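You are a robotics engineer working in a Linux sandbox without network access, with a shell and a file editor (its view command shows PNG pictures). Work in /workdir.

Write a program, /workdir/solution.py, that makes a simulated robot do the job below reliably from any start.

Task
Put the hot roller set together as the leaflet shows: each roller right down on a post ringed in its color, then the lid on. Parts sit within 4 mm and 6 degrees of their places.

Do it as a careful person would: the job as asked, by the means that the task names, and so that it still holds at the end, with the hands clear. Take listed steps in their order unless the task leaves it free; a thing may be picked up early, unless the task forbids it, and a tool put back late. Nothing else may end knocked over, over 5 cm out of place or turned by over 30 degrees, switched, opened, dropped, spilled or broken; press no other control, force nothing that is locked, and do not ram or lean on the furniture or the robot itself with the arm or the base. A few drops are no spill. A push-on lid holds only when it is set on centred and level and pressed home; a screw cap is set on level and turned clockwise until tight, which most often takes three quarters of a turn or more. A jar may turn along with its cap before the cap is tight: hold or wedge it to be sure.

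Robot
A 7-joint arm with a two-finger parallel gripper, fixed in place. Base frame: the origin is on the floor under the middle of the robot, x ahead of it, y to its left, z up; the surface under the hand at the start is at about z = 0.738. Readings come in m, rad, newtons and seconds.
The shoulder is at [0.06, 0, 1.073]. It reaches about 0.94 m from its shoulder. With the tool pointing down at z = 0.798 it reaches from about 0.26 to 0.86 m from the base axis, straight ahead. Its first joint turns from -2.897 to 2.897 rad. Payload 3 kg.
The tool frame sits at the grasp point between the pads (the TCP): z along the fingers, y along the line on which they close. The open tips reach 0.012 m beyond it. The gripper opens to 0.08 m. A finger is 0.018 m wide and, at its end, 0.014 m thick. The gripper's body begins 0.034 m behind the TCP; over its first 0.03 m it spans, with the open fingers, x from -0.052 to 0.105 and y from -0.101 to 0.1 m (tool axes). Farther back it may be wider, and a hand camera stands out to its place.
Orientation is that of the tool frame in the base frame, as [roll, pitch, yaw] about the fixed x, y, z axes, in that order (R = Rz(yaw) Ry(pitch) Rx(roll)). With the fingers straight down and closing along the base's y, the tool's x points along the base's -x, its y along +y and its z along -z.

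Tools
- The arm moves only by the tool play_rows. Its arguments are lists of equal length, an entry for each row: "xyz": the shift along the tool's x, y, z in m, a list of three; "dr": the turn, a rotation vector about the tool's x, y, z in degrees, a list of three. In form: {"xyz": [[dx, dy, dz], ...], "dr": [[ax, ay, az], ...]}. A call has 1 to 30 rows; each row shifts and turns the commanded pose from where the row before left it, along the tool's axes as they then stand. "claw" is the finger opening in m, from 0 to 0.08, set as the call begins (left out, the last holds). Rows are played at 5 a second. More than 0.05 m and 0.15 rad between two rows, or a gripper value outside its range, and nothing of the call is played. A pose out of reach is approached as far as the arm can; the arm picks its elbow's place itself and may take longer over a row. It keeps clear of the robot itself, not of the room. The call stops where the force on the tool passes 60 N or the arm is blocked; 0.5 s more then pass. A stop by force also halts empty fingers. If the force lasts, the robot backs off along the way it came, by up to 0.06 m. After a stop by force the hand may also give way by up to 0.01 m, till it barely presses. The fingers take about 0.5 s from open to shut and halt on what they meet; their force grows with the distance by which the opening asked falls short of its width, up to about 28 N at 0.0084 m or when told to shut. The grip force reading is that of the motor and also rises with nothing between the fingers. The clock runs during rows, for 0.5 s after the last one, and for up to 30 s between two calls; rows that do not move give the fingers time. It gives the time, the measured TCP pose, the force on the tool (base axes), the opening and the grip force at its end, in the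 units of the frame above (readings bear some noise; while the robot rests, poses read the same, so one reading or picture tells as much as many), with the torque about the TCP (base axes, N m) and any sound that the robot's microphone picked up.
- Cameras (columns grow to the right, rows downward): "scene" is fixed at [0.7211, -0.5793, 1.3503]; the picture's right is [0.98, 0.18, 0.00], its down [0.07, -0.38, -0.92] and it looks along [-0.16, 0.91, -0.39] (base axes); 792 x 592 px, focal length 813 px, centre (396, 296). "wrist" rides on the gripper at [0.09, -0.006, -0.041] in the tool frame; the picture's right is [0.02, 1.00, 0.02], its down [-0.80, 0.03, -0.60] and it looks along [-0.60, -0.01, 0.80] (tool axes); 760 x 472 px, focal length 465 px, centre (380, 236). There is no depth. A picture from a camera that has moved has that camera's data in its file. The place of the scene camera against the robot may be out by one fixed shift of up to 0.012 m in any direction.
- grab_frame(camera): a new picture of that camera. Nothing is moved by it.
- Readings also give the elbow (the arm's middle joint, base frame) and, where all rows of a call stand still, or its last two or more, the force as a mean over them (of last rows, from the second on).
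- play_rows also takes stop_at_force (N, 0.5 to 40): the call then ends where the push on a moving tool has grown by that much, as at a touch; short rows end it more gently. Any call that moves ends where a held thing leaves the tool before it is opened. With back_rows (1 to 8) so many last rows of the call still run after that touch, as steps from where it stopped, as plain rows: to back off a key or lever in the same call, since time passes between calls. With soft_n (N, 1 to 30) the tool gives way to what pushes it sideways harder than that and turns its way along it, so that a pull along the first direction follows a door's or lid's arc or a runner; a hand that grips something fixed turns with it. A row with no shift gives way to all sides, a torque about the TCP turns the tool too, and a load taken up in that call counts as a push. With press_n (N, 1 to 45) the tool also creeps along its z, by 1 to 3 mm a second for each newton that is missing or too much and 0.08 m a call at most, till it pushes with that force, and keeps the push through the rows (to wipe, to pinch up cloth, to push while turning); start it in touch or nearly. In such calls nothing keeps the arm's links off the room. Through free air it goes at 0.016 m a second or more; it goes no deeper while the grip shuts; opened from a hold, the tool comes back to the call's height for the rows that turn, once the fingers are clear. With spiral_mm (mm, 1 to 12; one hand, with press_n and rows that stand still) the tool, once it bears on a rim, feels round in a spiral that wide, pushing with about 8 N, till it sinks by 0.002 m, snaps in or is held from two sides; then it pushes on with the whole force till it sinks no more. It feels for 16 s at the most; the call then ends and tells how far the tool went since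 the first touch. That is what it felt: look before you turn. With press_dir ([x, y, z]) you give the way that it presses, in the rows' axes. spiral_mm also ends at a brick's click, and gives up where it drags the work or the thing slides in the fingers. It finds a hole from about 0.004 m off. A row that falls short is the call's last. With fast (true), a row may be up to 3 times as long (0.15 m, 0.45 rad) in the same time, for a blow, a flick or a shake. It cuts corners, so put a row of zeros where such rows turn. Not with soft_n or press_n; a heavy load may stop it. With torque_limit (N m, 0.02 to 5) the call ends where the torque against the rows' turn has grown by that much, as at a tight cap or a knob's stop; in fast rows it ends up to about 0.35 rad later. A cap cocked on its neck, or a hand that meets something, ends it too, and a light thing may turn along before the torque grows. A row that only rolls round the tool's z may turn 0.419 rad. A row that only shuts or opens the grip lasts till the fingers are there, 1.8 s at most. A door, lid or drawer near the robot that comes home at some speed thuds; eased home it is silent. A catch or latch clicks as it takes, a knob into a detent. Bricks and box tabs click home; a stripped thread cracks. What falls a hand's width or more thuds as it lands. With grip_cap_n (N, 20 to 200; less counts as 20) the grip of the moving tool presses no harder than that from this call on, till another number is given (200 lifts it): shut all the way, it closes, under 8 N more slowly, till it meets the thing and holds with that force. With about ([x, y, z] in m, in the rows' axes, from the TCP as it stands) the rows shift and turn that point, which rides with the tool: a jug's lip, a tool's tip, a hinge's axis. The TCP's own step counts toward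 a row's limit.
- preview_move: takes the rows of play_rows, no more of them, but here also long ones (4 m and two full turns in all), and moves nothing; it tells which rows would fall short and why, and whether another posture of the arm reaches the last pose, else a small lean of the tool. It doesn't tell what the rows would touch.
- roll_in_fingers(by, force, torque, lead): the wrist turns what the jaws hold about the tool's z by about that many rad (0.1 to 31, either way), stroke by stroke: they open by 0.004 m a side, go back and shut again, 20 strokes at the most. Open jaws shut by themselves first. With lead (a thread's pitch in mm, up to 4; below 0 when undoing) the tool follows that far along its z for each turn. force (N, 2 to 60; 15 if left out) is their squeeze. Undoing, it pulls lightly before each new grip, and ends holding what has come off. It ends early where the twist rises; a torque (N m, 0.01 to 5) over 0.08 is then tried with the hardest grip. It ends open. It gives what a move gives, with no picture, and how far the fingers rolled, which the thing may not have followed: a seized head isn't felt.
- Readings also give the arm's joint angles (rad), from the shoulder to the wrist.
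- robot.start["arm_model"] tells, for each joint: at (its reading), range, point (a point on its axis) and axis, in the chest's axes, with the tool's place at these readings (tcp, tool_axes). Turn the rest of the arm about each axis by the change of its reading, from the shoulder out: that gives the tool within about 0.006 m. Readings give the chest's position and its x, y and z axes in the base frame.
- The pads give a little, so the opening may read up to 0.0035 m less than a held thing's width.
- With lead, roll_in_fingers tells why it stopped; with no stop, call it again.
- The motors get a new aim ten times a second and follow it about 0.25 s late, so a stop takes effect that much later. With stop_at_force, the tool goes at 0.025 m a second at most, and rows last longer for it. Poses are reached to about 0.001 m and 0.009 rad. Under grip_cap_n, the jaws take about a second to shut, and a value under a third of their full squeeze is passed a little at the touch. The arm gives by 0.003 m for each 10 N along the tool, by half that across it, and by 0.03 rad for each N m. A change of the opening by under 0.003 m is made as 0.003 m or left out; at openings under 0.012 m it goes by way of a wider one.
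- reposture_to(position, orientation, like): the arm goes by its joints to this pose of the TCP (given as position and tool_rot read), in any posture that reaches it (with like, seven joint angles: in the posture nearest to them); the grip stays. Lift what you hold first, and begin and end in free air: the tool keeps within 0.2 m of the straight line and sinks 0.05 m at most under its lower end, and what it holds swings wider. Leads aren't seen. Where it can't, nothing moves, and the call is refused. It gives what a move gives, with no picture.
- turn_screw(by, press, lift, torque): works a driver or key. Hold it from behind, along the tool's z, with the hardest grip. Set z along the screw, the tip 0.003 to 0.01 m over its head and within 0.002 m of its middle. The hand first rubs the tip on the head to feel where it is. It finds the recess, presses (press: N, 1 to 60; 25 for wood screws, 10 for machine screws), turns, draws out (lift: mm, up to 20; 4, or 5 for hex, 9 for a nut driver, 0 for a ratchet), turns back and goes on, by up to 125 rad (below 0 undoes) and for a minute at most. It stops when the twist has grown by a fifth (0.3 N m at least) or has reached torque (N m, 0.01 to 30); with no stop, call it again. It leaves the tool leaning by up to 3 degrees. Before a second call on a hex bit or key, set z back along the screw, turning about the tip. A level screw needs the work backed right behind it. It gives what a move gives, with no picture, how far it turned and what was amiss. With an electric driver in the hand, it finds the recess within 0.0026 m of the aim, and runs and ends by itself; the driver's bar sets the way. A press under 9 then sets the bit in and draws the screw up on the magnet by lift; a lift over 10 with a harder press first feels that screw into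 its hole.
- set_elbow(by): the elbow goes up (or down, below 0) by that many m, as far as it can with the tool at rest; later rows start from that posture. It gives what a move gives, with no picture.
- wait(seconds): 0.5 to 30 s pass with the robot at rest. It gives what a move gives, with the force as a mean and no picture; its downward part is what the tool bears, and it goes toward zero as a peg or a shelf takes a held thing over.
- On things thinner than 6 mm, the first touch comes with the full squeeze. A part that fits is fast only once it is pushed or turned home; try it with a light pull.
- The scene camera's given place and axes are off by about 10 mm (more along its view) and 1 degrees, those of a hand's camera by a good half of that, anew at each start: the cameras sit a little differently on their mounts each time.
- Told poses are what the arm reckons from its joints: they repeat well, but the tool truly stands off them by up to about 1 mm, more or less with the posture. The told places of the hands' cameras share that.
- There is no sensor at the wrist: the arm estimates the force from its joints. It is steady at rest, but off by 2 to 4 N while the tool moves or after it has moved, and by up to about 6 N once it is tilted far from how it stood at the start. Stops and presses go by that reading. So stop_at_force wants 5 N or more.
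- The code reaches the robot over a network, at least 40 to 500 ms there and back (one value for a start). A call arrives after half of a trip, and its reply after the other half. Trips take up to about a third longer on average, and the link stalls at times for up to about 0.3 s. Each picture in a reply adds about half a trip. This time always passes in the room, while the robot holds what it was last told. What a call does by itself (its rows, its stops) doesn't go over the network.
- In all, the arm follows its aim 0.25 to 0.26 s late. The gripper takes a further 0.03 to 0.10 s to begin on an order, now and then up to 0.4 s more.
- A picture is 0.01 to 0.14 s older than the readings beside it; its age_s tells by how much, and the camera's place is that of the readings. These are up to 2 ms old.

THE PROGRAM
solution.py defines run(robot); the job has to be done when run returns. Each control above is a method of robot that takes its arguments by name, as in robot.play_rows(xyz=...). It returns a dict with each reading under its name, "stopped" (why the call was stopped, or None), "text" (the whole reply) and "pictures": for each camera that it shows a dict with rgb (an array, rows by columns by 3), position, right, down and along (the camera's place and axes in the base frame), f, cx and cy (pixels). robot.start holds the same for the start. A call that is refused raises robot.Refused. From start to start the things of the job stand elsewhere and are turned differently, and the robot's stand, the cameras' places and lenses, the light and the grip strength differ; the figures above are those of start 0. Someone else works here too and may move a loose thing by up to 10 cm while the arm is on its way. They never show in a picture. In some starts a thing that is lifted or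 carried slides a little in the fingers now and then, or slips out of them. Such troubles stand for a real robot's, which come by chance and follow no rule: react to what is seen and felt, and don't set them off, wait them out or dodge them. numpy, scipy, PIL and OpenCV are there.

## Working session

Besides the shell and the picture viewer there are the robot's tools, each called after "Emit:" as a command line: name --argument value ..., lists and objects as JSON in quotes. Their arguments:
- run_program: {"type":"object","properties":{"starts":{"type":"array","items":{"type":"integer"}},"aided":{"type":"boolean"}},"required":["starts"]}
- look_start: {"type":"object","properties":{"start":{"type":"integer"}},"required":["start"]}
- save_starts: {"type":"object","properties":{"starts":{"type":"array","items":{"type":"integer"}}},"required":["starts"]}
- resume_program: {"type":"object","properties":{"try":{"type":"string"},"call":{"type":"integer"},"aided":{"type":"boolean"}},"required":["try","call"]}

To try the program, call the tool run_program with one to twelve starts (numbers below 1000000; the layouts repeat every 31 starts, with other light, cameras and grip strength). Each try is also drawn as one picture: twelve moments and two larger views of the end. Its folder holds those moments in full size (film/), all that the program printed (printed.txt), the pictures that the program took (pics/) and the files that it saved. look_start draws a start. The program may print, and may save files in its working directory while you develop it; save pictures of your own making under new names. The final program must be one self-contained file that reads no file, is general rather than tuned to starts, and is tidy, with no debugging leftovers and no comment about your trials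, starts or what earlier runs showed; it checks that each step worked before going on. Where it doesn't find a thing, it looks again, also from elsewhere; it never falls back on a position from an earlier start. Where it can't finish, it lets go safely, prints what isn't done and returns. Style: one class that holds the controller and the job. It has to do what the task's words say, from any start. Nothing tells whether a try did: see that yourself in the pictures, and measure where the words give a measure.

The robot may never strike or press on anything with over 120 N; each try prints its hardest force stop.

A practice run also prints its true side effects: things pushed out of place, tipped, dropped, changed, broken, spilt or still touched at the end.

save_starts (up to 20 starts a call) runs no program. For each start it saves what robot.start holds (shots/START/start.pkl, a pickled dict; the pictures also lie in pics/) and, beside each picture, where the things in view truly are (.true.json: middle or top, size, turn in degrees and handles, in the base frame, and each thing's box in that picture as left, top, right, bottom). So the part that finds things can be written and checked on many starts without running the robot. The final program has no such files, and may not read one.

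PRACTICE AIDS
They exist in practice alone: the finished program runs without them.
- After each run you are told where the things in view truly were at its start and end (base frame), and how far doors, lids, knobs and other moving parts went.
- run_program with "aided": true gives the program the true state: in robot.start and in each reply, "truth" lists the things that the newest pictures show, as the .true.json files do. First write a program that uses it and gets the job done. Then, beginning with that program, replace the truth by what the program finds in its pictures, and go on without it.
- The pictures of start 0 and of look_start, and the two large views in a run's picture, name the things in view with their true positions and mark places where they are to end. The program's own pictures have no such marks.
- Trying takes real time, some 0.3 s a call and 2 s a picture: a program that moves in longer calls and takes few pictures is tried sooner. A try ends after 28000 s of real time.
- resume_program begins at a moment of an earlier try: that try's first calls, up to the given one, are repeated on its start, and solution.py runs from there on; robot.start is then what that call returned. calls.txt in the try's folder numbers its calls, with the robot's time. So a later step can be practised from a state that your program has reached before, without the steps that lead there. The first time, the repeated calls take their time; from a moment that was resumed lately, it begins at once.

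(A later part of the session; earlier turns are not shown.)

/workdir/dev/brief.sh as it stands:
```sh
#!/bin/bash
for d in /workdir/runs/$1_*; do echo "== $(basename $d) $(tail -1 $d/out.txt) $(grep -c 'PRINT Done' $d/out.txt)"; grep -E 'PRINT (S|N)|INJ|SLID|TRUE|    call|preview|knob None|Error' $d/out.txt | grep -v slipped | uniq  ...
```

Emit:
run_program --starts '[139,140,141,142,143,144,145,146,147,148,149,150]' --aided true

```text
start 139: the program ran to its end; ended at 642 s after 332 calls; force stops 0; side effects: none; picture: runs/020_start139/film.png
truly, at the start (base frame, m): small pink roller middle [0.598, -0.095, 0.782], turned 47.0 degrees; small pink roller middle [0.671, -0.278, 0.782], turned 52.0 degrees; medium teal roller middle [0.741, -0.264, 0.782], turned -179.0 degrees; medium teal roller middle [0.668, -0.154, 0.782], turned -91.0 degrees; large purple roller middle [0.592, -0.255, 0.782], turned 154.0 degrees; large purple roller middle [0.762, -0.156, 0.782], turned 100.0 degrees; heater lid middle [0.641, 0.295, 0.8], turned 48.0 degrees; roller heater middle [0.666, 0.034, 0.797], turned -87.0 degrees
truly, at the end (base frame, m): small pink roller middle [0.633, 0.088, 0.829], turned 153.0 degrees; small pink roller middle [0.639, -0.087, 0.764], turned 62.0 degrees; medium teal roller middle [0.741, -0.264, 0.782], turned -179.0 degrees; medium teal roller middle [0.477, -0.177, 0.777], turned -162.0 degrees; large purple roller middle [0.592, -0.255, 0.782], turned 154.0 degrees; large purple roller middle [0.762, -0.156, 0.782], turned 100.0 degrees; heater lid middle [0.641, 0.295, 0.8], turned 48.0 degrees; roller heater middle [0.666, 0.034, 0.797], turned -87.0 degrees; roller board middle [0.675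, 0.034, 0.748], turned -87.0 degrees; roller leaflet middle [0.944, 0.076, 0.878], turned -88.0 degrees

start 140: the program ran to its end; ended at 818 s after 477 calls; force stops 0; side effects: none; picture: runs/020_start140/film.png
truly, at the start (base frame, m): small pink roller middle [0.495, 0.351, 0.781], turned 166.0 degrees; small pink roller middle [0.638, 0.298, 0.781], turned -45.0 degrees; medium teal roller middle [0.725, 0.374, 0.781], turned 156.0 degrees; medium teal roller middle [0.558, 0.398, 0.781], turned -107.0 degrees; large purple roller middle [0.579, 0.305, 0.781], turned 47.0 degrees; large purple roller middle [0.624, 0.51, 0.781], turned -172.0 degrees; heater lid middle [0.266, 0.779, 0.799], turned -112.0 degrees; coral towel middle [0.783, 0.106, 0.766], its own corners [[0.679, 0.165, 0.751], [0.72, 0.058, 0.751], [0.782, -0.045, 0.752], [0.715, 0.171, 0.787]], 29% lying open; roller heater middle [0.459, 0.533, 0.797], turned -49.0 degrees
truly, at the end (base frame, m): small pink roller middle [0.399, 0.556, 0.828], turned -129.0 degrees; small pink roller middle [0.446, 0.595, 0.828], turned -148.0 degrees; medium teal roller middle [0.478, 0.557, 0.828], turned -144.0 degrees; medium teal roller middle [0.433, 0.517, 0.828], turned 160.0 degrees; large purple roller middle [0.517, 0.512, 0.828], turned 17.0 degrees; large purple roller middle [0.471, 0.473, 0.828], turned -132.0 degrees; heater lid middle [0.459, 0.532, 0.838], turned -49.0 degrees; roller heater middle [0.459, 0.533, 0.797], turned -49.0 degrees; roller board middle [0.466, 0.539, 0.747], turned -49.0 degrees; roller leaflet middle [0.684, 0.701, 0.877], turned -48.0 degrees

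start 141: the program ran to its end; ended at 317 s after 191 calls; force stops 0; side effects: none; picture: runs/020_start141/film.png
truly, at the start (base frame, m): small pink roller middle [0.593, -0.015, 0.774], turned -117.0 degrees; small pink roller middle [0.647, -0.159, 0.774], turned -98.0 degrees; medium teal roller middle [0.725, -0.162, 0.774], turned -61.0 degrees; medium teal roller middle [0.656, -0.051, 0.774], turned -103.0 degrees; large purple roller middle [0.578, -0.141, 0.774], turned 129.0 degrees; large purple roller middle [0.732, -0.061, 0.774], turned 5.0 degrees; heater lid middle [0.63, 0.402, 0.792], turned -72.0 degrees; roller heater middle [0.651, 0.131, 0.789], turned -91.0 degrees; roller board middle [0.66, 0.131, 0.739], turned -91.0 degrees
truly, at the end (base frame, m): small pink roller middle [0.682, 0.188, 0.821], turned -178.0 degrees; small pink roller middle [0.621, 0.188, 0.821], turned -128.0 degrees; medium teal roller middle [0.682, 0.137, 0.821], turned -60.0 degrees; medium teal roller middle [0.62, 0.137, 0.821], turned -103.0 degrees; large purple roller middle [0.62, 0.079, 0.821], turned 99.0 degrees; large purple roller middle [0.681, 0.078, 0.821], turned 50.0 degrees; heater lid middle [0.651, 0.131, 0.831], turned -90.0 degrees; roller heater middle [0.651, 0.131, 0.789], turned -91.0 degrees; roller board middle [0.66, 0.131, 0.739], turned -91.0 degrees; roller leaflet middle [0.921, 0.144, 0.869], turned -90.0 degrees

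start 142: the program ran to its end; ended at 557 s after 323 calls; force stops 0; side effects: none; picture: runs/020_start142/film.png
truly, at the start (base frame, m): small pink roller middle [0.567, -0.17, 0.777], turned 59.0 degrees; small pink roller middle [0.632, -0.345, 0.777], turned 111.0 degrees; medium teal roller middle [0.737, -0.354, 0.777], turned 102.0 degrees; medium teal roller middle [0.659, -0.227, 0.777], turned -69.0 degrees; large purple roller middle [0.564, -0.341, 0.777], turned 3.0 degrees; large purple roller middle [0.745, -0.26, 0.777], turned -109.0 degrees; heater lid middle [0.631, 0.184, 0.795], turned 77.0 degrees; roller heater middle [0.665, -0.046, 0.793], turned -92.0 degrees
truly, at the end (base frame, m): small pink roller middle [0.637, 0.013, 0.825], turned 102.0 degrees; small pink roller middle [0.699, 0.011, 0.825], turned -139.0 degrees; medium teal roller middle [0.635, -0.039, 0.825], turned 101.0 degrees; medium teal roller middle [0.697, -0.041, 0.825], turned -84.0 degrees; large purple roller middle [0.633, -0.099, 0.825], turned -13.0 degrees; large purple roller middle [0.694, -0.101, 0.825], turned -140.0 degrees; heater lid middle [0.666, -0.047, 0.835], turned 88.0 degrees; roller heater middle [0.665, -0.046, 0.793], turned -92.0 degrees; roller board middle [0.675, -0.047, 0.743], turned -92.0 degrees; roller leaflet middle [0.941, -0.125, 0.873], turned -92.0 degrees

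start 143: the program ran to its end; ended at 490 s after 300 calls; force stops 0; side effects: none; picture: runs/020_start143/film.png
truly, at the start (base frame, m): small pink roller middle [0.486, 0.44, 0.767], turned 65.0 degrees; small pink roller middle [0.646, 0.408, 0.767], turned 126.0 degrees; medium teal roller middle [0.702, 0.484, 0.767], turned 35.0 degrees; medium teal roller middle [0.535, 0.491, 0.767], turned -179.0 degrees; large purple roller middle [0.565, 0.378, 0.767], turned -104.0 degrees; large purple roller middle [0.628, 0.543, 0.767], turned -47.0 degrees; heater lid middle [0.218, 0.761, 0.783], turned 48.0 degrees
truly, at the end (base frame, m): small pink roller middle [0.4, 0.67, 0.811], turned 95.0 degrees; small pink roller middle [0.359, 0.628, 0.811], turned 96.0 degrees; medium teal roller middle [0.434, 0.636, 0.811], turned 48.0 degrees; medium teal roller middle [0.393, 0.595, 0.811], turned 72.0 degrees; large purple roller middle [0.433, 0.556, 0.811], turned -45.0 degrees; large purple roller middle [0.474, 0.597, 0.811], turned -2.0 degrees; heater lid middle [0.418, 0.611, 0.821], turned 136.0 degrees; roller heater middle [0.417, 0.611, 0.781], turned -44.0 degrees; roller board middle [0.425, 0.618, 0.734], turned -44.0 degrees; roller leaflet middle [0.567, 0.85, 0.864], turned -43.0 degrees

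start 144: the program ran to its end; ended at 1771 s after 851 calls; force stops 0; side effects: none; picture: runs/020_start144/film.png
truly, at the start (base frame, m): small pink roller middle [0.561, 0.001, 0.774], turned -105.0 degrees; small pink roller middle [0.658, -0.148, 0.774], turned -73.0 degrees; medium teal roller middle [0.765, -0.1, 0.774], turned -35.0 degrees; medium teal roller middle [0.666, -0.034, 0.774], turned 97.0 degrees; large purple roller middle [0.571, -0.153, 0.774], turned -8.0 degrees; large purple roller middle [0.762, -0.039, 0.774], turned 99.0 degrees; heater lid middle [0.605, 0.416, 0.792], turned 141.0 degrees; roller heater middle [0.64, 0.138, 0.789], turned -83.0 degrees; roller board middle [0.65, 0.14, 0.74], turned -83.0 degrees
truly, at the end (base frame, m): small pink roller middle [0.604, 0.191, 0.821], turned -75.0 degrees; small pink roller middle [0.664, 0.198, 0.821], turned -30.0 degrees; medium teal roller middle [0.67, 0.148, 0.821], turned -75.0 degrees; medium teal roller middle [0.609, 0.14, 0.821], turned 6.0 degrees; large purple roller middle [0.616, 0.082, 0.821], turned 51.0 degrees; large purple roller middle [0.677, 0.089, 0.821], turned 55.0 degrees; heater lid middle [0.421, 0.491, 0.786], turned -70.0 degrees; coral towel middle [0.672, -0.397, 0.759], its own corners [[0.618, -0.289, 0.743], [0.592, -0.401, 0.744], [0.587, -0.521, 0.745], [0.652, -0.304, 0.78]], 29% lying open

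start 145: the program ran to its end; ended at 1345 s after 743 calls; force stops 0; side effects: none; picture: runs/020_start145/film.png
truly, at the start (base frame, m): small pink roller middle [0.559, 0.055, 0.769], turned 47.0 degrees; small pink roller middle [0.661, -0.076, 0.769], turned 0.0 degrees; medium teal roller middle [0.742, -0.104, 0.769], turned 1.0 degrees; medium teal roller middle [0.646, 0.034, 0.769], turned -99.0 degrees; large purple roller middle [0.564, -0.097, 0.769], turned 46.0 degrees; large purple roller middle [0.733, 0.0, 0.769], turned -55.0 degrees; heater lid middle [0.643, 0.477, 0.786], turned 16.0 degrees; roller heater middle [0.634, 0.183, 0.784], turned -83.0 degrees; roller board middle [0.644, 0.184, 0.736], turned -83.0 degrees
truly, at the end (base frame, m): small pink roller middle [0.598, 0.234, 0.815], turned 149.0 degrees; small pink roller middle [0.657, 0.241, 0.815], turned 46.0 degrees; medium teal roller middle [0.662, 0.192, 0.815], turned 0.0 degrees; medium teal roller middle [0.604, 0.186, 0.815], turned -72.0 degrees; large purple roller middle [0.611, 0.128, 0.815], turned 106.0 degrees; large purple roller middle [0.669, 0.135, 0.815], turned -100.0 degrees; heater lid middle [0.742, 0.495, 0.786], turned -112.0 degrees; coral towel middle [0.666, -0.352, 0.755], its own corners [[0.612, -0.245, 0.739], [0.586, -0.356, 0.739], [0.581, -0.477, 0.74], [0.646, -0.26, 0.776]], 29% lying open

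start 146: the program ran to its end; ended at 1170 s after 623 calls; force stops 0; side effects: none; picture: runs/020_start146/film.png
truly, at the start (base frame, m): small pink roller middle [0.576, 0.012, 0.773], turned 32.0 degrees; small pink roller middle [0.705, -0.102, 0.773], turned -58.0 degrees; medium teal roller middle [0.761, -0.112, 0.773], turned -123.0 degrees; medium teal roller middle [0.685, 0.025, 0.773], turned -117.0 degrees; large purple roller middle [0.56, -0.11, 0.773], turned 77.0 degrees; large purple roller middle [0.765, 0.009, 0.773], turned -83.0 degrees; heater lid middle [0.632, 0.449, 0.791], turned 173.0 degrees; roller heater middle [0.672, 0.16, 0.789], turned -88.0 degrees
truly, at the end (base frame, m): small pink roller middle [0.64, 0.215, 0.821], turned 47.0 degrees; small pink roller middle [0.701, 0.217, 0.821], turned -74.0 degrees; medium teal roller middle [0.702, 0.166, 0.821], turned -123.0 degrees; medium teal roller middle [0.641, 0.164, 0.821], turned -151.0 degrees; large purple roller middle [0.644, 0.105, 0.821], turned 139.0 degrees; large purple roller middle [0.705, 0.108, 0.821], turned -113.0 degrees; heater lid middle [0.779, 0.466, 0.791], turned 59.0 degrees; coral towel middle [0.66, -0.376, 0.758], its own corners [[0.615, -0.265, 0.742], [0.581, -0.374, 0.743], [0.565, -0.494, 0.744], [0.648, -0.283, 0.779]], 29% lying open

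start 147: the program ran to its end; ended at 270 s after 167 calls; force stops 0; side effects: none; picture: runs/020_start147/film.png
truly, at the start (base frame, m): small pink roller middle [0.585, 0.064, 0.771], turned 72.0 degrees; small pink roller middle [0.716, -0.109, 0.771], turned 151.0 degrees; medium teal roller middle [0.764, -0.066, 0.771], turned -121.0 degrees; medium teal roller middle [0.676, 0.021, 0.771], turned -37.0 degrees; large purple roller middle [0.583, -0.095, 0.771], turned -100.0 degrees; large purple roller middle [0.77, 0.021, 0.771], turned 96.0 degrees; heater lid middle [0.629, 0.417, 0.788], turned -10.0 degrees; roller heater middle [0.667, 0.199, 0.786], turned -85.0 degrees
truly, at the end (base frame, m): small pink roller middle [0.631, 0.253, 0.818], turned 102.0 degrees; small pink roller middle [0.693, 0.258, 0.818], turned 150.0 degrees; medium teal roller middle [0.698, 0.207, 0.818], turned 149.0 degrees; medium teal roller middle [0.636, 0.201, 0.818], turned -37.0 degrees; large purple roller middle [0.642, 0.143, 0.818], turned -40.0 degrees; large purple roller middle [0.703, 0.149, 0.818], turned 61.0 degrees; heater lid middle [0.667, 0.199, 0.828], turned -85.0 degrees; roller heater middle [0.667, 0.199, 0.786], turned -85.0 degrees; roller board middle [0.677, 0.2, 0.736], turned -85.0 degrees; roller leaflet middle [0.934, 0.189, 0.866], turned -84.0 degrees

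start 148: the program ran to its end; ended at 623 s after 309 calls; force stops 0; side effects: none; picture: runs/020_start148/film.png
truly, at the start (base frame, m): small pink roller middle [0.522, 0.399, 0.784], turned -154.0 degrees; small pink roller middle [0.7, 0.328, 0.784], turned -93.0 degrees; medium teal roller middle [0.784, 0.374, 0.784], turned 32.0 degrees; medium teal roller middle [0.624, 0.413, 0.784], turned -146.0 degrees; large purple roller middle [0.62, 0.307, 0.784], turned 18.0 degrees; large purple roller middle [0.653, 0.509, 0.784], turned 133.0 degrees; heater lid middle [0.315, 0.678, 0.802], turned 51.0 degrees; roller heater middle [0.488, 0.546, 0.8], turned -44.0 degrees; roller board middle [0.495, 0.553, 0.75], turned -44.0 degrees
truly, at the end (base frame, m): small pink roller middle [0.469, 0.609, 0.832], turned 161.0 degrees; small pink roller middle [0.426, 0.565, 0.832], turned -93.0 degrees; medium teal roller middle [0.506, 0.572, 0.832], turned 92.0 degrees; medium teal roller middle [0.463, 0.529, 0.832], turned 167.0 degrees; large purple roller middle [0.548, 0.531, 0.832], turned -13.0 degrees; large purple roller middle [0.504, 0.487, 0.832], turned 126.0 degrees; heater lid middle [0.488, 0.546, 0.842], turned 136.0 degrees; roller heater middle [0.488, 0.546, 0.8], turned -44.0 degrees; roller board middle [0.495, 0.553, 0.75], turned -44.0 degrees; roller leaflet middle [0.663, 0.769, 0.879], turned -43.0 degrees

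start 149: the program ran to its end; ended at 669 s after 305 calls; force stops 0; side effects: none; picture: runs/020_start149/film.png
truly, at the start (base frame, m): small pink roller middle [0.599, -0.105, 0.782], turned -50.0 degrees; small pink roller middle [0.671, -0.2, 0.782], turned -39.0 degrees; medium teal roller middle [0.729, -0.226, 0.782], turned 72.0 degrees; medium teal roller middle [0.671, -0.089, 0.782], turned -154.0 degrees; large purple roller middle [0.587, -0.201, 0.782], turned -135.0 degrees; large purple roller middle [0.749, -0.075, 0.782], turned -113.0 degrees; heater lid middle [0.609, 0.306, 0.8], turned 9.0 degrees
truly, at the end (base frame, m): small pink roller middle [0.63, 0.131, 0.829], turned -50.0 degrees; medium teal roller middle [0.729, -0.226, 0.782], turned 72.0 degrees; medium teal roller middle [0.671, -0.089, 0.782], turned -154.0 degrees; large purple roller middle [0.587, -0.201, 0.782], turned -135.0 degrees; large purple roller middle [0.749, -0.075, 0.782], turned -113.0 degrees; heater lid middle [0.609, 0.306, 0.8], turned 9.0 degrees

start 150: the program ran to its end; ended at 606 s after 294 calls; force stops 0; side effects: none; picture: runs/020_start150/film.png
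truly, at the start (base frame, m): small pink roller middle [0.513, 0.309, 0.784], turned -87.0 degrees; small pink roller middle [0.7, 0.258, 0.784], turned -131.0 degrees; medium teal roller middle [0.786, 0.311, 0.784], turned 160.0 degrees; medium teal roller middle [0.616, 0.391, 0.784], turned 167.0 degrees; large purple roller middle [0.624, 0.183, 0.784], turned 166.0 degrees; large purple roller middle [0.695, 0.386, 0.784], turned -73.0 degrees; heater lid middle [0.314, 0.713, 0.801], turned -139.0 degrees
truly, at the end (base frame, m): small pink roller middle [0.436, 0.497, 0.831], turned 165.0 degrees; small pink roller middle [0.48, 0.539, 0.831], turned -85.0 degrees; medium teal roller middle [0.472, 0.46, 0.831], turned -125.0 degrees; medium teal roller middle [0.515, 0.503, 0.831], turned 151.0 degrees; large purple roller middle [0.513, 0.418, 0.831], turned 151.0 degrees; large purple roller middle [0.557, 0.461, 0.831], turned -104.0 degrees; heater lid middle [0.498, 0.477, 0.841], turned 135.0 degrees; roller heater middle [0.497, 0.477, 0.799], turned -46.0 degrees; roller board middle [0.504, 0.484, 0.749], turned -45.0 degrees; roller leaflet middle [0.701, 0.676, 0.879], turned -46.0 degrees
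```

```bash
cd /workdir && dev/brief.sh 020 9 | grep -v TRUE | cut -c1-120
```

```text
== 020_start139 cpu 52 time 642 calls 332 pics 125 0
INJ drop pink 5 12 [ 91.5 -73.2 125.6]
    preview 55 would fall short: row 9 (row 9: joint 5 at its end (1 is at the shoulder); short by 0.023 m and 0.017 rad
    preview 57 would fall short: row 9 (row 9: joint 5 at its end (1 is at the shoulder); short by 0.052 m and 0.017 rad
INJ drop pink 9 17 [145.    9.5 131.5]
PRINT Setback: no pink roller can be gripped.
PRINT Setback: the hand met something on its way down.
PRINT Not done. Not in place: a pink roller, a teal roller, a teal roller, a purple roller, a purple roller, the lid.
== 020_start140 cpu 55 time 818 calls 477 pics 161 1
INJ drop pink 6 13 [ 98.3 -72.9 127. ]
    preview 53 would fall short: row 2, 3, 4, 5 (row 2: the arm is stretched; short by 0.019 m and 0.244 rad; another po
    preview 54 would fall short: row 2, 3, 4, 5 (row 2: the arm is stretched; short by 0.009 m and 0.14 rad; another pos
    preview 55 would fall short: row 2, 3, 4, 5 (row 2: the arm is stretched; short by 0.017 m and 0.209 rad; another po
PRINT Setback: it is no longer where it was seen.
INJ drop pink 8 17 [170.   -0.3 136.6]
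    preview 297 would fall short: row 2, 3, 4, 5, 6 (row 2: the arm is stretched; short by 0.047 m and 0.401 rad; anothe
INJ drop None 6 15 [-243.4   11.   177.7]
== 020_start141 cpu 18 time 316 calls 191 pics 56 1
INJ drop None 5 14 [-235.4  -23.4  178. ]
== 020_start142 cpu 38 time 557 calls 323 pics 107 1
INJ drop pink 14 17 [-26.9  27.3 111.9]
INJ drop pink 18 24 [-63.7  24.9 140.4]
== 020_start143 cpu 31 time 490 calls 300 pics 95 1
INJ drop teal 4 12 [171.1  -6.3 121.6]
INJ drop teal 12 21 [ -1.   10.2 163.3]
INJ drop None 4 18 [-247.3  -34.5  167.9]
== 020_start144 cpu 92 time 1771 calls 851 pics 349 0
INJ drop pink 7 16 [182.5   3.3 121.5]
INJ drop teal 11 14 [ 26.8  37.2 109.1]
PRINT Setback: no teal roller can be gripped.
INJ drop None 10 14 [-77.6  -3.  210.8]
383/p126 t787 sight_knob None
391/p130 t803 sight_knob None
399/p134 t819 sight_knob None
407/p138 t835 sight_knob None
415/p142 t851 sight_knob None
== 020_start145 cpu 75 time 1345 calls 743 pics 309 0
INJ drop pink 9 12 [-25.1 -35.1 121. ]
INJ drop pink 5 21 [ -85.2 -198.7  131.1]
PRINT Setback: it is no longer where it was seen.
INJ drop None 13 17 [-53.5   8.5 171.6]
290/p92 t499 sight_knob None
298/p96 t513 sight_knob None
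306/p100 t527 sight_knob None
314/p104 t542 sight_knob None
322/p108 t556 sight_knob None
== 020_start146 cpu 64 time 1170 calls 623 pics 269 0
INJ drop pink 14 16 [-57.2  31.6 119.7]
INJ drop purple 13 15 [ 52.7 -30.9 127.9]
INJ drop None 14 20 [-85.6  -7.4 179.3]
167/p47 t289 sight_knob None
175/p51 t304 sight_knob None
183/p55 t319 sight_knob None
191/p59 t334 sight_knob None
199/p63 t348 sight_knob None
207/p67 t364 sight_knob None
== 020_start147 cpu 16 time 270 calls 167 pics 49 1
== 020_start148 cpu 35 time 622 calls 309 pics 99 1
INJ drop purple 8 11 [ 70.1  41.2 123.5]
INJ drop purple 10 27 [  81.  -159.5  151.5]
== 020_start149 cpu 24 time 669 calls 305 pics 129 0
INJ drop pink 11 16 [ 42.7  23.  127.9]
INJ drop pink 5 16 [-15.2 -24.5 182.1]
    call 68 147.6  0.0 {'heard': 'thud'} ['put_on_heater', 'travel'] [-75.3 -42.5 173.8]
PRINT Setback: a pink roller wasn't found.
PRINT Not done. Not in place: a pink roller, a teal roller, a teal roller, a purple roller, a purple roller, the lid.
== 020_start150 cpu 31 time 605 calls 294 pics 93 1
INJ drop pink 9 13 [ -3.6 -51.5 126.9]
    preview 58 would fall short: row 7, 8 (row 7: the arm would meet the robot's body; short by 0.014 m and 0.0 rad; no 
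    preview 66 would fall short: row 9, 10 (row 9: joint 1 at its end (1 is at the shoulder); short by 0.02 m and 0.157 
    preview 67 would fall short: row 9, 10 (row 9: joint 1 at its end (1 is at the shoulder); short by 0.04 m and 0.314 
    preview 68 would fall short: row 8, 9, 10 (row 8: joint 1, 7 at its end (1 is at the shoulder); short by 0.004 m and
    preview 69 would fall short: row 9, 10, 11 (row 9: joint 1, 7 at its end (1 is at the shoulder); short by 0.025 m an
INJ drop pink 6 19 [-18.  -25.3 184.4]
```

```bash
cd /workdir && cat dev/build.sh && cat dev/p0_head.py && cat dev/p3_job.py
```

```text
#!/bin/bash
cd /workdir; cat dev/p[0-9]_*.py "$@" > solution.py; python3 -m py_compile solution.py && wc -l solution.py
"""Puts the hot roller set together: pink, teal and purple rollers on their posts, then the lid.

Lengths are in m, angles in rad. Sizes are those of the set at scale 1; its scale, all places
and all heights are measured in the pictures of the hand's camera.
"""
from contextlib import suppress
from functools import partial
from itertools import cycle, product
from types import SimpleNamespace as Record

import cv2
import numpy as np
from scipy import ndimage
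from scipy.optimize import least_squares
from scipy.spatial import KDTree
from scipy.spatial.transform import Rotation

UP = np.array([0.0, 0.0, 1.0])

# The set. The colours are listed in the order of the leaflet's steps.
COLOURS = ("pink", "teal", "purple")
HUE_RANGE = {"pink": (-32, 39), "teal": (145, 225), "purple": (41, 95)}  # degrees, log chroma
LEAST_TINT = 0.22
GLARE = 215  # from this brightness on, colours wash out
ROLLER_RADIUS = {"pink": 0.0131, "teal": 0.0160, "purple": 0.0194}
RING_RADIUS = {"pink": 0.0149, "teal": 0.01785, "purple": 0.02125}
POST_RADIUS = {"pink": 0.007, "teal": 0.010, "purple": 0.013}
POST_ALONG = {"pink": -0.0564, "teal": -0.0061, "purple": 0.0519}
POST_COLOURS = [colour for colour in COLOURS for _ in range(2)]
POST_PLACES = np.array([[POST_ALONG[c], y, 0.0] for c in COLOURS for y in (0.03, -0.03)])
ROLLER_HEIGHT = 0.062
ROLLER_WAIST = 0.0012  # the ribbed part is this much slimmer than the rims
POST_HEIGHT = 0.045
DECK_HEIGHT = 0.047
LEDGE_HEIGHT = 0.039  # of the ledge round the deck, on which the lid rests
HEATER_HALF = np.array([0.090, 0.066, DECK_HEIGHT / 2])
LID_HALF = np.array([0.088, 0.064, 0.040])
KNOB_HALF = np.array([0.0248, 0.008, 0.0085])
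KNOB_ROUNDING = 0.003
KNOB_HEIGHT = 0.0876  # of its middle over the lid's rim
IN_PLACE = 0.0035  # a part this near to its place counts as put together
BOARD_THICKNESS = 0.006
LEAFLET_BEHIND = 0.17  # the hand keeps out of the room behind the heater, where the leaflet leans
LEAFLET_SLOPE = 0.5

# The robot.
TABLE_Z = 0.738  # roughly; it only aims the first pictures
SHOULDER = np.array([0.06, 0.0, 1.073])
FINGERS_DOWN = np.diag([-1.0, 1.0, -1.0])
MAX_STRETCH = 0.705  # from the shoulder to the wrist
YAW_MIDDLE, YAW_RANGE = 0.8, 2.6  # the tool's yaw against the arm's direction
CAMERA_PLACE = np.array([0.088, 0.0, -0.044])
CAMERA_AIM = np.array([-0.52, 0.0, 0.854])
HAND_BOXES = np.array([  # lowest and highest corners in the tool frame, mirrored in y
    [[-0.024, 0.0, -0.060], [0.024, 0.104, -0.031]],
    [[-0.035, 0.0, -0.105], [0.035, 0.106, -0.050]],
    [[-0.054, 0.0, -0.085], [-0.025, 0.021, -0.038]],
    [[0.066, 0.0, -0.060], [0.106, 0.025, -0.041]],
    [[0.030, 0.0, -0.100], [0.118, 0.025, -0.055]],
    [[-0.050, 0.0, -0.150], [0.050, 0.092, -0.105]],
    [[-0.080, 0.0, -0.330], [0.080, 0.080, -0.150]]])
FINGER_BOXES = np.array([  # likewise, with the fingers shut
    [[-0.009, 0.0, -0.012], [0.009, 0.015, 0.012]],
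    [[-0.011, 0.0, -0.034], [0.011, 0.027, -0.012]]])
GRIP_BACK = 0.006  # the TCP stays this far short of the point that it grips
GRIP_PLAY = 0.012  # the fingers open this much wider than the thing
WALL_GRIPS = [  # where along a roller, in its lengths; the drawback; leans off its axis in degrees
    (0.14, 0.0, (0, 10, 20, 30, 45, 60, 70, 90, 110, 135)),
    (0.29, 0.1, (0, 10, 20, 30, 90, 110)),
    (-0.25, 0.2, (70, 90, 110, 135, 160, 180))]
KNOB_LEANS = (0, 10, 20, 30)
HOVER = 0.05  # height of the last look before a grip
TOUCH_FORCE = 8.0
MAX_ROUNDS = 45
MAX_FUTILE_ROUNDS = 6


# ---------------------------------------------------------------------------- the job

class HotRollerJob:
    """Drives the arm and does the job. A step that fails raises RuntimeError and is tried anew."""

    def __init__(self, robot):
        self.robot = robot
        self.camera_error = np.zeros(6)
        self.floor = TABLE_Z + BOARD_THICKNESS  # the board's top
        self.scale = 1.0
        self.heater = None
        self.site = None  # the heater as first found: the frame of the board and the leaflet
        self.leaflet = np.empty((0, 3))  # points on it
        self.knob = None
        self.loose = []  # rollers that are neither seated nor held
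        self.filled = set()  # posts with their roller on
        self.lid_on = False
        self.grip = None  # how the held thing was taken
        self.held = None  # the held thing, in the tool frame
        self.failed_grips = []
        self.futile_rounds = 0
        self.tool = self.width = self.joints = None
        self.read(robot.start)

    # ------------------------------------------------------------------ moving

    def read(self, reply):
        self.tool = Record(centre=np.array(reply["position"], float),
                           axes=Rotation.from_euler("xyz", reply["tool_rot"]).as_matrix())
        self.width, self.joints = reply["width"], reply["joint angles"]

    def play(self, poses, **options):
        """Moves through close-set poses and tells whether it was stopped. Notices a slip."""
        poses = poses + poses[-1:]
        for first in range(0, len(poses), 30):
            reply = self.robot.play_rows(**rows_of([self.tool] + poses[first:first + 30]), **options)
            self.read(reply)
            stopped = reply["stopped"] or ""
            if self.held and ("left the tool" in stopped or self.width < self.grip.width - 0.01):
                self.note_release()
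                raise RuntimeError("it slipped out of the fingers")
            if stopped:
                return True
        return False

    def over(self, pose, way=()):
        """The pose, raised until the hand and what it holds pass over the set on that way."""
        boxes = np.vstack([HAND_BOXES, FINGER_BOXES + [0, 0.04, 0]])
        load = surface(self.held) if self.held else np.zeros((1, 3))
        depth = max(max(depth_of(p.axes, boxes) + 0.025, (load @ -p.axes[2]).max())
                    for p in [pose, *way])
        top = self.floor + (DECK_HEIGHT + ROLLER_HEIGHT) * self.scale + 0.018
        return raised(pose, max(0, top + depth - pose.centre[2]))

    def travel(self, goal, **options):
        """Goes up, across and down to a pose."""
        way = [self.tool] + path(self.tool, goal)
        stops = [self.tool, self.over(self.tool, way), self.over(goal, way), goal]
        if self.play([pose for a, b in zip(stops, stops[1:]) for pose in path(a, b)], **options):
            raise RuntimeError("the arm was stopped on its way")

    def lower(self, goal, beyond=0.0):
        """Goes down to a pose, or till it touches; gives the height that is left."""
        self.play(path(self.tool, raised(goal, -beyond), 0.005), stop_at_force=TOUCH_FORCE)
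        return self.tool.centre[2] - goal.centre[2]

    def straighten_arm(self):
        """Brings the elbow back over the line from the shoulder to the hand, if it has strayed."""
        _, lift, twisted, elbow, _, wrist, _ = self.joints
        if abs(twisted) > 0.6 and not self.held:
            bearing = heading(self.tool.centre - SHOULDER)
            like = [bearing, lift * np.cos(twisted), 0.0, elbow, 0.0, wrist,
                    bearing - attitude(self.tool)[2]]
            with suppress(self.robot.Refused):
                self.read(self.robot.reposture_to(
                    position=self.tool.centre.tolist(), like=[float(angle) for angle in like],
                    orientation=Rotation.from_matrix(self.tool.axes).as_euler("xyz").tolist()))

    def can_reach(self, grip):
        if not hasattr(grip, "in_reach"):
            stops = [self.tool, self.over(grip), grip]
            poses = [pose for a, b in zip(stops, stops[1:]) for pose in path(a, b, 0.15, 0.6)]
            reply = self.robot.preview_move(**rows_of([self.tool] + poses))
            grip.in_reach = "every row is in reach" in reply["text"]
        return grip.in_reach

    # ------------------------------------------------------------------ looking

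    def look(self):
        """A view from the hand's camera, with the fingers left out."""
        picture = self.robot.grab_frame(camera="wrist")["pictures"]["wrist"]
        view = corrected(make_view(picture), self.camera_error)
        corners = np.array([corner for box in FINGER_BOXES for corner in product(*box.T)])
        for side in (1, -1):
            finger = (corners + [0, self.width / 2, 0]) * [1, side, 1]
            view.free[covered(view, placed(self.tool, finger), 10)] = 0
        return view

    def look_at(self, target, distance, turn=0.0, tilt=0.0):
        self.travel(self.over(view_pose(target, distance, turn, tilt, self.leaflet)))
        self.straighten_arm()
        return self.look()

    def lookouts(self, near):
        """Places all over the table to look at, from the nearest to the farthest."""
        places = placed(self.site, list(product((-0.4, -0.2, 0, 0.2, 0.4), (0, -0.2), [-0.02])))
        return sorted(places, key=partial(apart, near))

    def before_leaflet(self, point):
        return placed(inverse(self.site), point)[1] < LEAFLET_BEHIND

    def sight_heater(self, targets):
        """Looks at the targets, at the first from three sides; yields the views of the heater."""
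        for target, turn in zip(targets[:1] * 2 + targets, cycle((0.0, 1.2, -1.2))):
            target = at_height(target, self.floor + DECK_HEIGHT * self.scale)
            view = self.look_at(target, 0.36, turn)
            heater = find_heater(view, target, 0.33, self.scale)
            if heater:
                yield view, heater

    def measure_site(self):
        """Finds the heater, and with it the set's scale and height and the camera's error."""
        scene = make_view(self.robot.grab_frame(camera="scene")["pictures"]["scene"])
        starts = find_colours(scene) + [SHOULDER + [0.62, 0, 0]]
        targets = [SHOULDER + rotation(UP * turn) @ (start - SHOULDER)
                   for start in starts for turn in (0, 0.35, -0.35, 0.7, -0.7, 1.1, -1.1)]
        for view, rough in self.sight_heater(targets):
            seen = [(view, rough)]
            for distance, turn, tilt in ((0.25, 0, -0.3), (0.27, 1.2, 0), (0.27, -1.2, 0),
                                         (0.23, -0.6, 0), (0.23, 0.6, 0), (0.3, 1.7, -0.2)):
                view = self.look_at(rough.centre, distance, turn, tilt)
                sighting = find_heater(view, rough.centre, 0.2, self.scale)
                if not sighting:
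                    continue
                seen, rough = seen[-3:] + [(view, sighting)], sighting
                if len(seen) == 4:
                    error, heater, disagreement = calibrate(*zip(*seen))
                    if disagreement < 0.001 and track_heater(corrected(view, error), heater):
                        self.camera_error, self.scale = error, heater.scale
                        self.heater = self.site = heater
                        self.leaflet = leaflet_surface(heater)
                        self.floor = heater.centre[2] - DECK_HEIGHT * heater.scale
                        return
        raise RuntimeError("the heater wasn't found")

    def follow_heater(self, view):
        """Tells whether the view shows the heater about where it was, and notes a shift."""
        heater = track_heater(view, self.heater)
        if heater and np.abs(post_feet(heater) - post_feet(self.heater)).max() > 0.0015:
            self.heater = heater
        return heater is not None

    def locate_heater(self):
        near = self.heater.centre
        for _, heater in self.sight_heater([near, *(near + 0.1 * circle(3)), *self.lookouts(near)]):
            heater = changed(heater, scale=self.scale)
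            for turn in (0.0, 1.0, -1.0):
                tracked = track_heater(self.look_at(heater.centre, 0.26, turn, -0.15), heater)
                if tracked:
                    self.heater = tracked
                    return
        raise RuntimeError("the heater wasn't found again")

    def check_posts(self):
        """Measures which posts have their roller right down."""
        views, seated = [], set()
        for turn in (0.6, -0.6, -1.4, 0.0, 1.4):
            views.append(self.look_at(self.heater.centre + UP * 0.03, 0.24, turn, -0.1))
            if not self.follow_heater(views[-1]):
                self.locate_heater()
            if len(views) > 1:
                seats = [seat_of(self.heater, post) for post in range(6)]
                others = [seats[post] for post in self.filled]
                seated |= {seat.post for seat in seats if is_seated(views[-2:], seat, others)}
                if seated >= self.filled:
                    break
        self.filled = seated

    def rollers(self):
        return self.loose + [seat_of(self.heater, post) for post in self.filled]

    def missing(self, colour):
        return sum(roller.colour == colour for roller in self.rollers()) < POST_COLOURS.count(colour)

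    def note_roller(self, roller):
        known = any(np.linalg.norm(roller.centre - other.centre) < 0.02 for other in self.rollers())
        if known or not self.missing(roller.colour) or not self.before_leaflet(roller.centre):
            return
        for seat in self.seats(roller.colour):
            if stands(roller) and in_place(roller, seat):
                self.filled.add(seat.post)
                return
        self.loose.append(roller)

    def scan(self, target, distance, turn):
        """Looks at a place and notes the rollers that stand there."""
        view = self.look_at(target, distance, turn)
        unseated = without(view, [seat_of(self.heater, post) for post in self.filled])
        for roller in find_standing(unseated, at_height(target, self.floor), 0.25, self.scale):
            if not over_heater(self.heater, roller.centre):
                self.note_roller(roller)
        return view

    def tell_ends(self, roller, views):
        """The roller with its axis towards the closed end; looks at its ends where need be."""
        axis = roller.axes[:, 2]
        vote = closed_end_vote(views, roller)
        turn = wrapped(heading(axis) - heading(roller.centre - SHOULDER), np.pi)
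        for turn in (turn, max(turn - np.pi, -1.7) if turn > 0.6 else min(turn + np.pi, 3.2)):
            if abs(vote) < 0.04:
                view = self.look_at(roller.centre, 0.24, turn, 0.3)
                vote += closed_end_vote([without(view, self.rollers())], roller)
        return make_roller(roller.colour, self.scale, roller.centre, axis if vote > 0 else -axis)

    def inspect(self, colour, place):
        """Looks from several sides at what may be fallen rollers."""
        aside = 0.4 * (self.futile_rounds % 2)
        views = [self.scan(place, 0.23, turn + aside) for turn in (-1.3, -0.1, 1.1)]
        for _ in range(POST_COLOURS.count(colour)):
            views = [strictly_pink(without(view, self.rollers())) for view in views]
            roller = self.missing(colour) and fit_fallen(views, colour, place, self.scale)
            if not roller:
                return
            self.note_roller(self.tell_ends(roller, views))

    def locate_rollers(self):
        """Finds all loose rollers anew: first where they were, then everywhere."""
        height = self.floor + 0.02
        last = [at_height(roller.centre, height) for roller in self.loose]
        middle = np.mean(last, axis=0) if last else placed(self.site, [0.2, 0, -0.02])
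        self.loose, inspected = [], []
        self.scan(middle, 0.34 if len(last) != 1 else 0.26, 0.0)
        gone = [p for p in last if all(apart(p, roller.centre) > 0.01 for roller in self.loose)]
        for count, target in enumerate(gone + [middle] + self.lookouts(middle)):
            if not any(map(self.missing, COLOURS)):
                return
            view = self.scan(target, 0.32, 0.6 * (-1) ** (count + self.futile_rounds))
            for colour in filter(self.missing, COLOURS):
                unknown = strictly_pink(without(view, self.rollers()))
                places = find_patches(unknown, colour, at_height(target, height), 0.22)
                for place in sorted(filter(self.before_leaflet, places), key=partial(apart, target)):
                    new = all(c != colour or apart(p, place) > 0.04 for c, p in inspected)
                    if new and self.missing(colour):
                        inspected.append((colour, place))
                        self.inspect(colour, place)

    def sight_knob(self, target, distance):
        """The lid's knob near a place, from two views or more; None if it isn't seen."""
        views, bars = [], []
        for turn in (0.7, -0.7, 0.0, 1.5):
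            views.append(self.look_at(target, distance, turn))
            found = find_bars(views[-1], target, distance - 0.1, self.scale)
            bars.append([bar for bar in found if self.before_leaflet(bar[1])][:4])
            knob = fit_knob(views, bars, self.scale)
            if knob:
                return knob
        return None

    def knob_level(self, place):
        """The knob's height when the lid rests flat at a place, on the board or on the heater."""
        rise = LEDGE_HEIGHT * (apart(place, self.heater.centre) < 0.08)
        return self.floor + (KNOB_HEIGHT + rise) * self.scale

    def locate_lid(self):
        near = self.knob.centre if self.knob else placed(self.site, [-0.25, 0, 0])
        for target in [near] + self.lookouts(near):
            rough = self.sight_knob(at_height(target, self.knob_level(target) + KNOB_HALF[2]), 0.26)
            knob = rough and self.sight_knob(end_of(rough, 1), 0.18)
            if knob:
                if knob.centre[2] < self.knob_level(knob.centre) + 0.003:  # too low to be tilted
                    knob = make_knob(self.scale, knob.centre, heading(knob.axes[:, 0]))
                self.knob = knob
                return
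        raise RuntimeError("the lid wasn't found")

    # ------------------------------------------------------------------ planning

    def seats(self, colour):
        return [seat_of(self.heater, post) for post in range(6)
                if POST_COLOURS[post] == colour and post not in self.filled]

    def obstacles(self, but=None):
        """Points on all things that are not in the hand, but for the one given."""
        bodies = [body for body in self.rollers() + [self.knob]
                  if body and not (but and np.allclose(body.centre, but.centre))]
        return np.vstack([self.leaflet, heater_surface(self.heater), *map(surface, bodies)])

    def plan(self, bodies, goals):
        """The best pair of grips to take one of the bodies to one of the goals, or None."""
        pairs = []
        for body in bodies:
            obstacles = self.obstacles(body)
            takes = grips(body, obstacles, self.floor, 0.001 - 0.002 * min(self.futile_rounds, 2))
            for take, failed in product(takes, self.failed_grips):
                if apart(take.centre, failed.centre) < 0.02:
                    take.cost += np.exp(-np.square(take.axes - failed.axes).sum())
            for goal in goals if takes else []:
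                pairs += [(take, put) for put in grips(goal, obstacles, self.floor)
                          for take in takes if take.kind == put.kind]
        pairs.sort(key=lambda p: p[0].cost + p[1].cost + 0.2 * apart(p[0].centre, p[1].centre))
        return next((pair for pair in pairs[:400] if all(map(self.can_reach, pair))), None)

    def parked(self, body, lying=False):
        """A roller or the lid as it would rest on free spots of the table before the board.

        A roller is laid only so that it can be stood up from there.
        """
        table, obstacles = self.floor - BOARD_THICKNESS, self.obstacles(body)
        goals = []
        for spot in placed(self.site, [[x, -0.2, 0] for x in np.arange(-0.3, 0.31, 0.1)]):
            height = body.half[2] if body.colour else KNOB_HEIGHT * self.scale
            upright = changed(body, centre=at_height(spot, table + height), axes=self.site.axes)
            kinds = roomy_kinds(upright, obstacles, table)
            if kinds and not lying:
                goals.append(upright)
            elif kinds and body.colour and apart(spot, body.centre) > 0.04:
                laid = [make_roller(body.colour, self.scale, at_height(spot, table + body.half[0]),
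                                    self.site.axes @ way) for way in circle(4)[:3]]
                goals += [goal for goal in laid if kinds & roomy_kinds(goal, obstacles, table)]
        return goals

    def plan_detour(self, rollers):
        """A move that helps where none of the rollers can go straight onto its post.

        That is to stand one up, else to lay it where there is room for that, else to
        set aside what is in its way.
        """
        others = (self.rollers() if self.futile_rounds > 1 else self.loose) + [self.knob]
        gaps = [(min(apart(point, roller.centre) for point in surface(other) for roller in rollers),
                 other) for other in others if other and all(other is not r for r in rollers)]
        in_the_way = [other for gap, other in sorted(gaps, key=lambda pair: pair[0]) if gap < 0.115]
        for body, lying in product(rollers + in_the_way, (False, True)):
            move = self.plan([body], self.parked(body, lying))
            if move:
                return move
        raise RuntimeError(f"no {rollers[0].colour} roller can be gripped")

    def landing(self, goal):
        """The tool pose that brings the held thing to a goal."""
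        options = [grip for grip in grips(goal, self.obstacles(), self.floor, -0.001)
                   if grip.kind == self.grip.kind]
        options.sort(key=lambda g: g.cost + 0.05 * abs(attitude(g)[2] - attitude(self.tool)[2]))
        for grip in filter(self.can_reach, options):
            return aimed(grip, self.held, goal)
        raise RuntimeError("its place is out of reach")

    # ------------------------------------------------------------------ handling

    def pick(self, grip):
        self.travel(raised(grip, HOVER), claw=min(grip.width + GRIP_PLAY, 0.08))
        self.failed_grips.append(grip)
        body = confirm(self.look(), grip.body)
        if not body:
            raise RuntimeError("it is no longer where it was seen")
        grip = carried(body, carried(inverse(grip.body), grip))
        if self.lower(grip) > 0.004:
            raise RuntimeError("the hand met something on its way down")
        self.play([self.tool], claw=0.0)
        if not -0.007 < self.width - grip.width < 0.004:
            raise RuntimeError("the fingers missed it")
        self.failed_grips.pop()
        self.futile_rounds = 0
        self.loose = [roller for roller in self.loose if roller is not grip.body]
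        self.filled.discard(getattr(body, "post", None))
        self.knob = self.knob if body.colour else None
        self.grip = grip
        self.held = changed(carried(inverse(grip), body),
                            centre=placed(inverse(self.tool), body.centre) * [1, 0, 1])

    def check_hold(self):
        """Looks whether the held thing has slid; gives the view with that thing left out."""
        view = self.look()
        slid = find_slide(view, carried(self.tool, self.held), self.tool)
        if slid:
            self.held = carried(inverse(self.tool), slid)
        return without(view, [carried(self.tool, self.held)])

    def note_release(self):
        """Notes where the held thing has left the hand, to look for it there."""
        body = carried(self.tool, self.held)
        if body.colour:
            self.loose.append(body)
        else:
            self.knob = body
        self.held = self.grip = None

    def let_go(self):
        """Opens the fingers a little and draws the hand straight up."""
        if self.held:
            self.note_release()
        self.play([self.tool] * 2, claw=min(max(self.width, 0.0) + GRIP_PLAY, 0.08))
        self.play(path(self.tool, self.over(raised(self.tool, 0.03)), 0.02))

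    def set_down(self, grip):
        """Sets the held thing down on the table, as a grip has it."""
        self.travel(self.over(aimed(grip, self.held, grip.body)))
        self.check_hold()
        goal = aimed(grip, self.held, grip.body)
        self.travel(self.over(goal))
        self.lower(goal, 0.012)
        self.let_go()

    def put_on_heater(self, seat):
        """Lowers the held thing into its seat, given as a function of the heater."""
        for _ in range(3):
            self.travel(self.over(self.landing(seat(self.heater))))
            if not self.follow_heater(self.check_hold()):
                self.locate_heater()
            goal = self.landing(seat(self.heater))
            self.travel(self.over(goal))
            left = self.lower(goal, 0.006)
            if left > 0.005:
                self.play([self.tool], press_n=TOUCH_FORCE, spiral_mm=5,
                          press_dir=(-self.tool.axes[2]).tolist())
                left = self.lower(changed(goal, centre=at_height(self.tool.centre, goal.centre[2])),
                                  0.006)
            if left < 0.015:
                return self.let_go()
        raise RuntimeError("it doesn't go down")

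    # ------------------------------------------------------------------ the steps

    def move_roller(self):
        """Brings a roller of the colour that is due onto its post, or nearer to that."""
        colour = next(filter(self.seats, COLOURS))
        due = [roller for roller in self.loose if roller.colour == colour]
        if not due:
            raise RuntimeError(f"a {colour} roller wasn't found")
        rollers = ([roller for roller in self.loose if over_heater(self.heater, roller.centre)]
                   or [roller for roller in self.loose if not stands(roller)] or due)
        if self.futile_rounds or rollers is not due:
            with suppress(RuntimeError):
                self.locate_lid()
        move = self.plan([r for r in rollers if r.colour == colour], self.seats(colour))
        take, put = move or self.plan_detour(rollers)
        self.pick(take)
        if move:
            self.put_on_heater(lambda heater: seat_of(heater, put.body.post))
            self.loose.pop()
            self.filled.add(put.body.post)
        else:
            self.set_down(put)

    def move_lid(self):
        move = self.plan([self.knob], [lid_seat(self.heater)])
        if not move:
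            raise RuntimeError("the lid can't be gripped")
        self.pick(move[0])
        self.put_on_heater(lid_seat)

    def do_round(self):
        """Looks how things stand, and makes the next move."""
        if not self.site:
            self.measure_site()
        if not self.knob or apart(self.knob.centre, self.heater.centre) > 0.13:
            self.check_posts()
        if len(self.filled) < len(POST_COLOURS):
            self.locate_rollers()
        if len(self.filled) < len(POST_COLOURS):
            self.move_roller()
        else:
            self.locate_lid()
            self.lid_on = lid_is_on(self.heater, self.knob)
            if not self.lid_on:
                self.move_lid()

    def back_off(self):
        """Puts back what the hand holds, and clears the hand."""
        with suppress(RuntimeError, self.robot.Refused):
            if self.held:
                return self.set_down(self.grip)
        with suppress(RuntimeError, self.robot.Refused):
            if self.held:
                self.lower(changed(self.tool, centre=at_height(self.tool.centre, self.floor)))
            self.let_go()

    def run(self):
        for _ in range(MAX_ROUNDS):
            try:
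                self.do_round()
            except (RuntimeError, self.robot.Refused) as trouble:
                print(f"Setback: {trouble}.")
                self.futile_rounds += 1
                self.back_off()
            if self.lid_on:
                print("Done: all six rollers are down on their posts and the lid is on.")
                return
            if self.futile_rounds >= MAX_FUTILE_ROUNDS:
                break
        empty = [f"a {seat.colour} roller" for colour in COLOURS for seat in self.seats(colour)]
        print("Not done. Not in place: " + ", ".join(empty + ["the lid"]) + ".")


def run(robot):
    HotRollerJob(robot).run()
```

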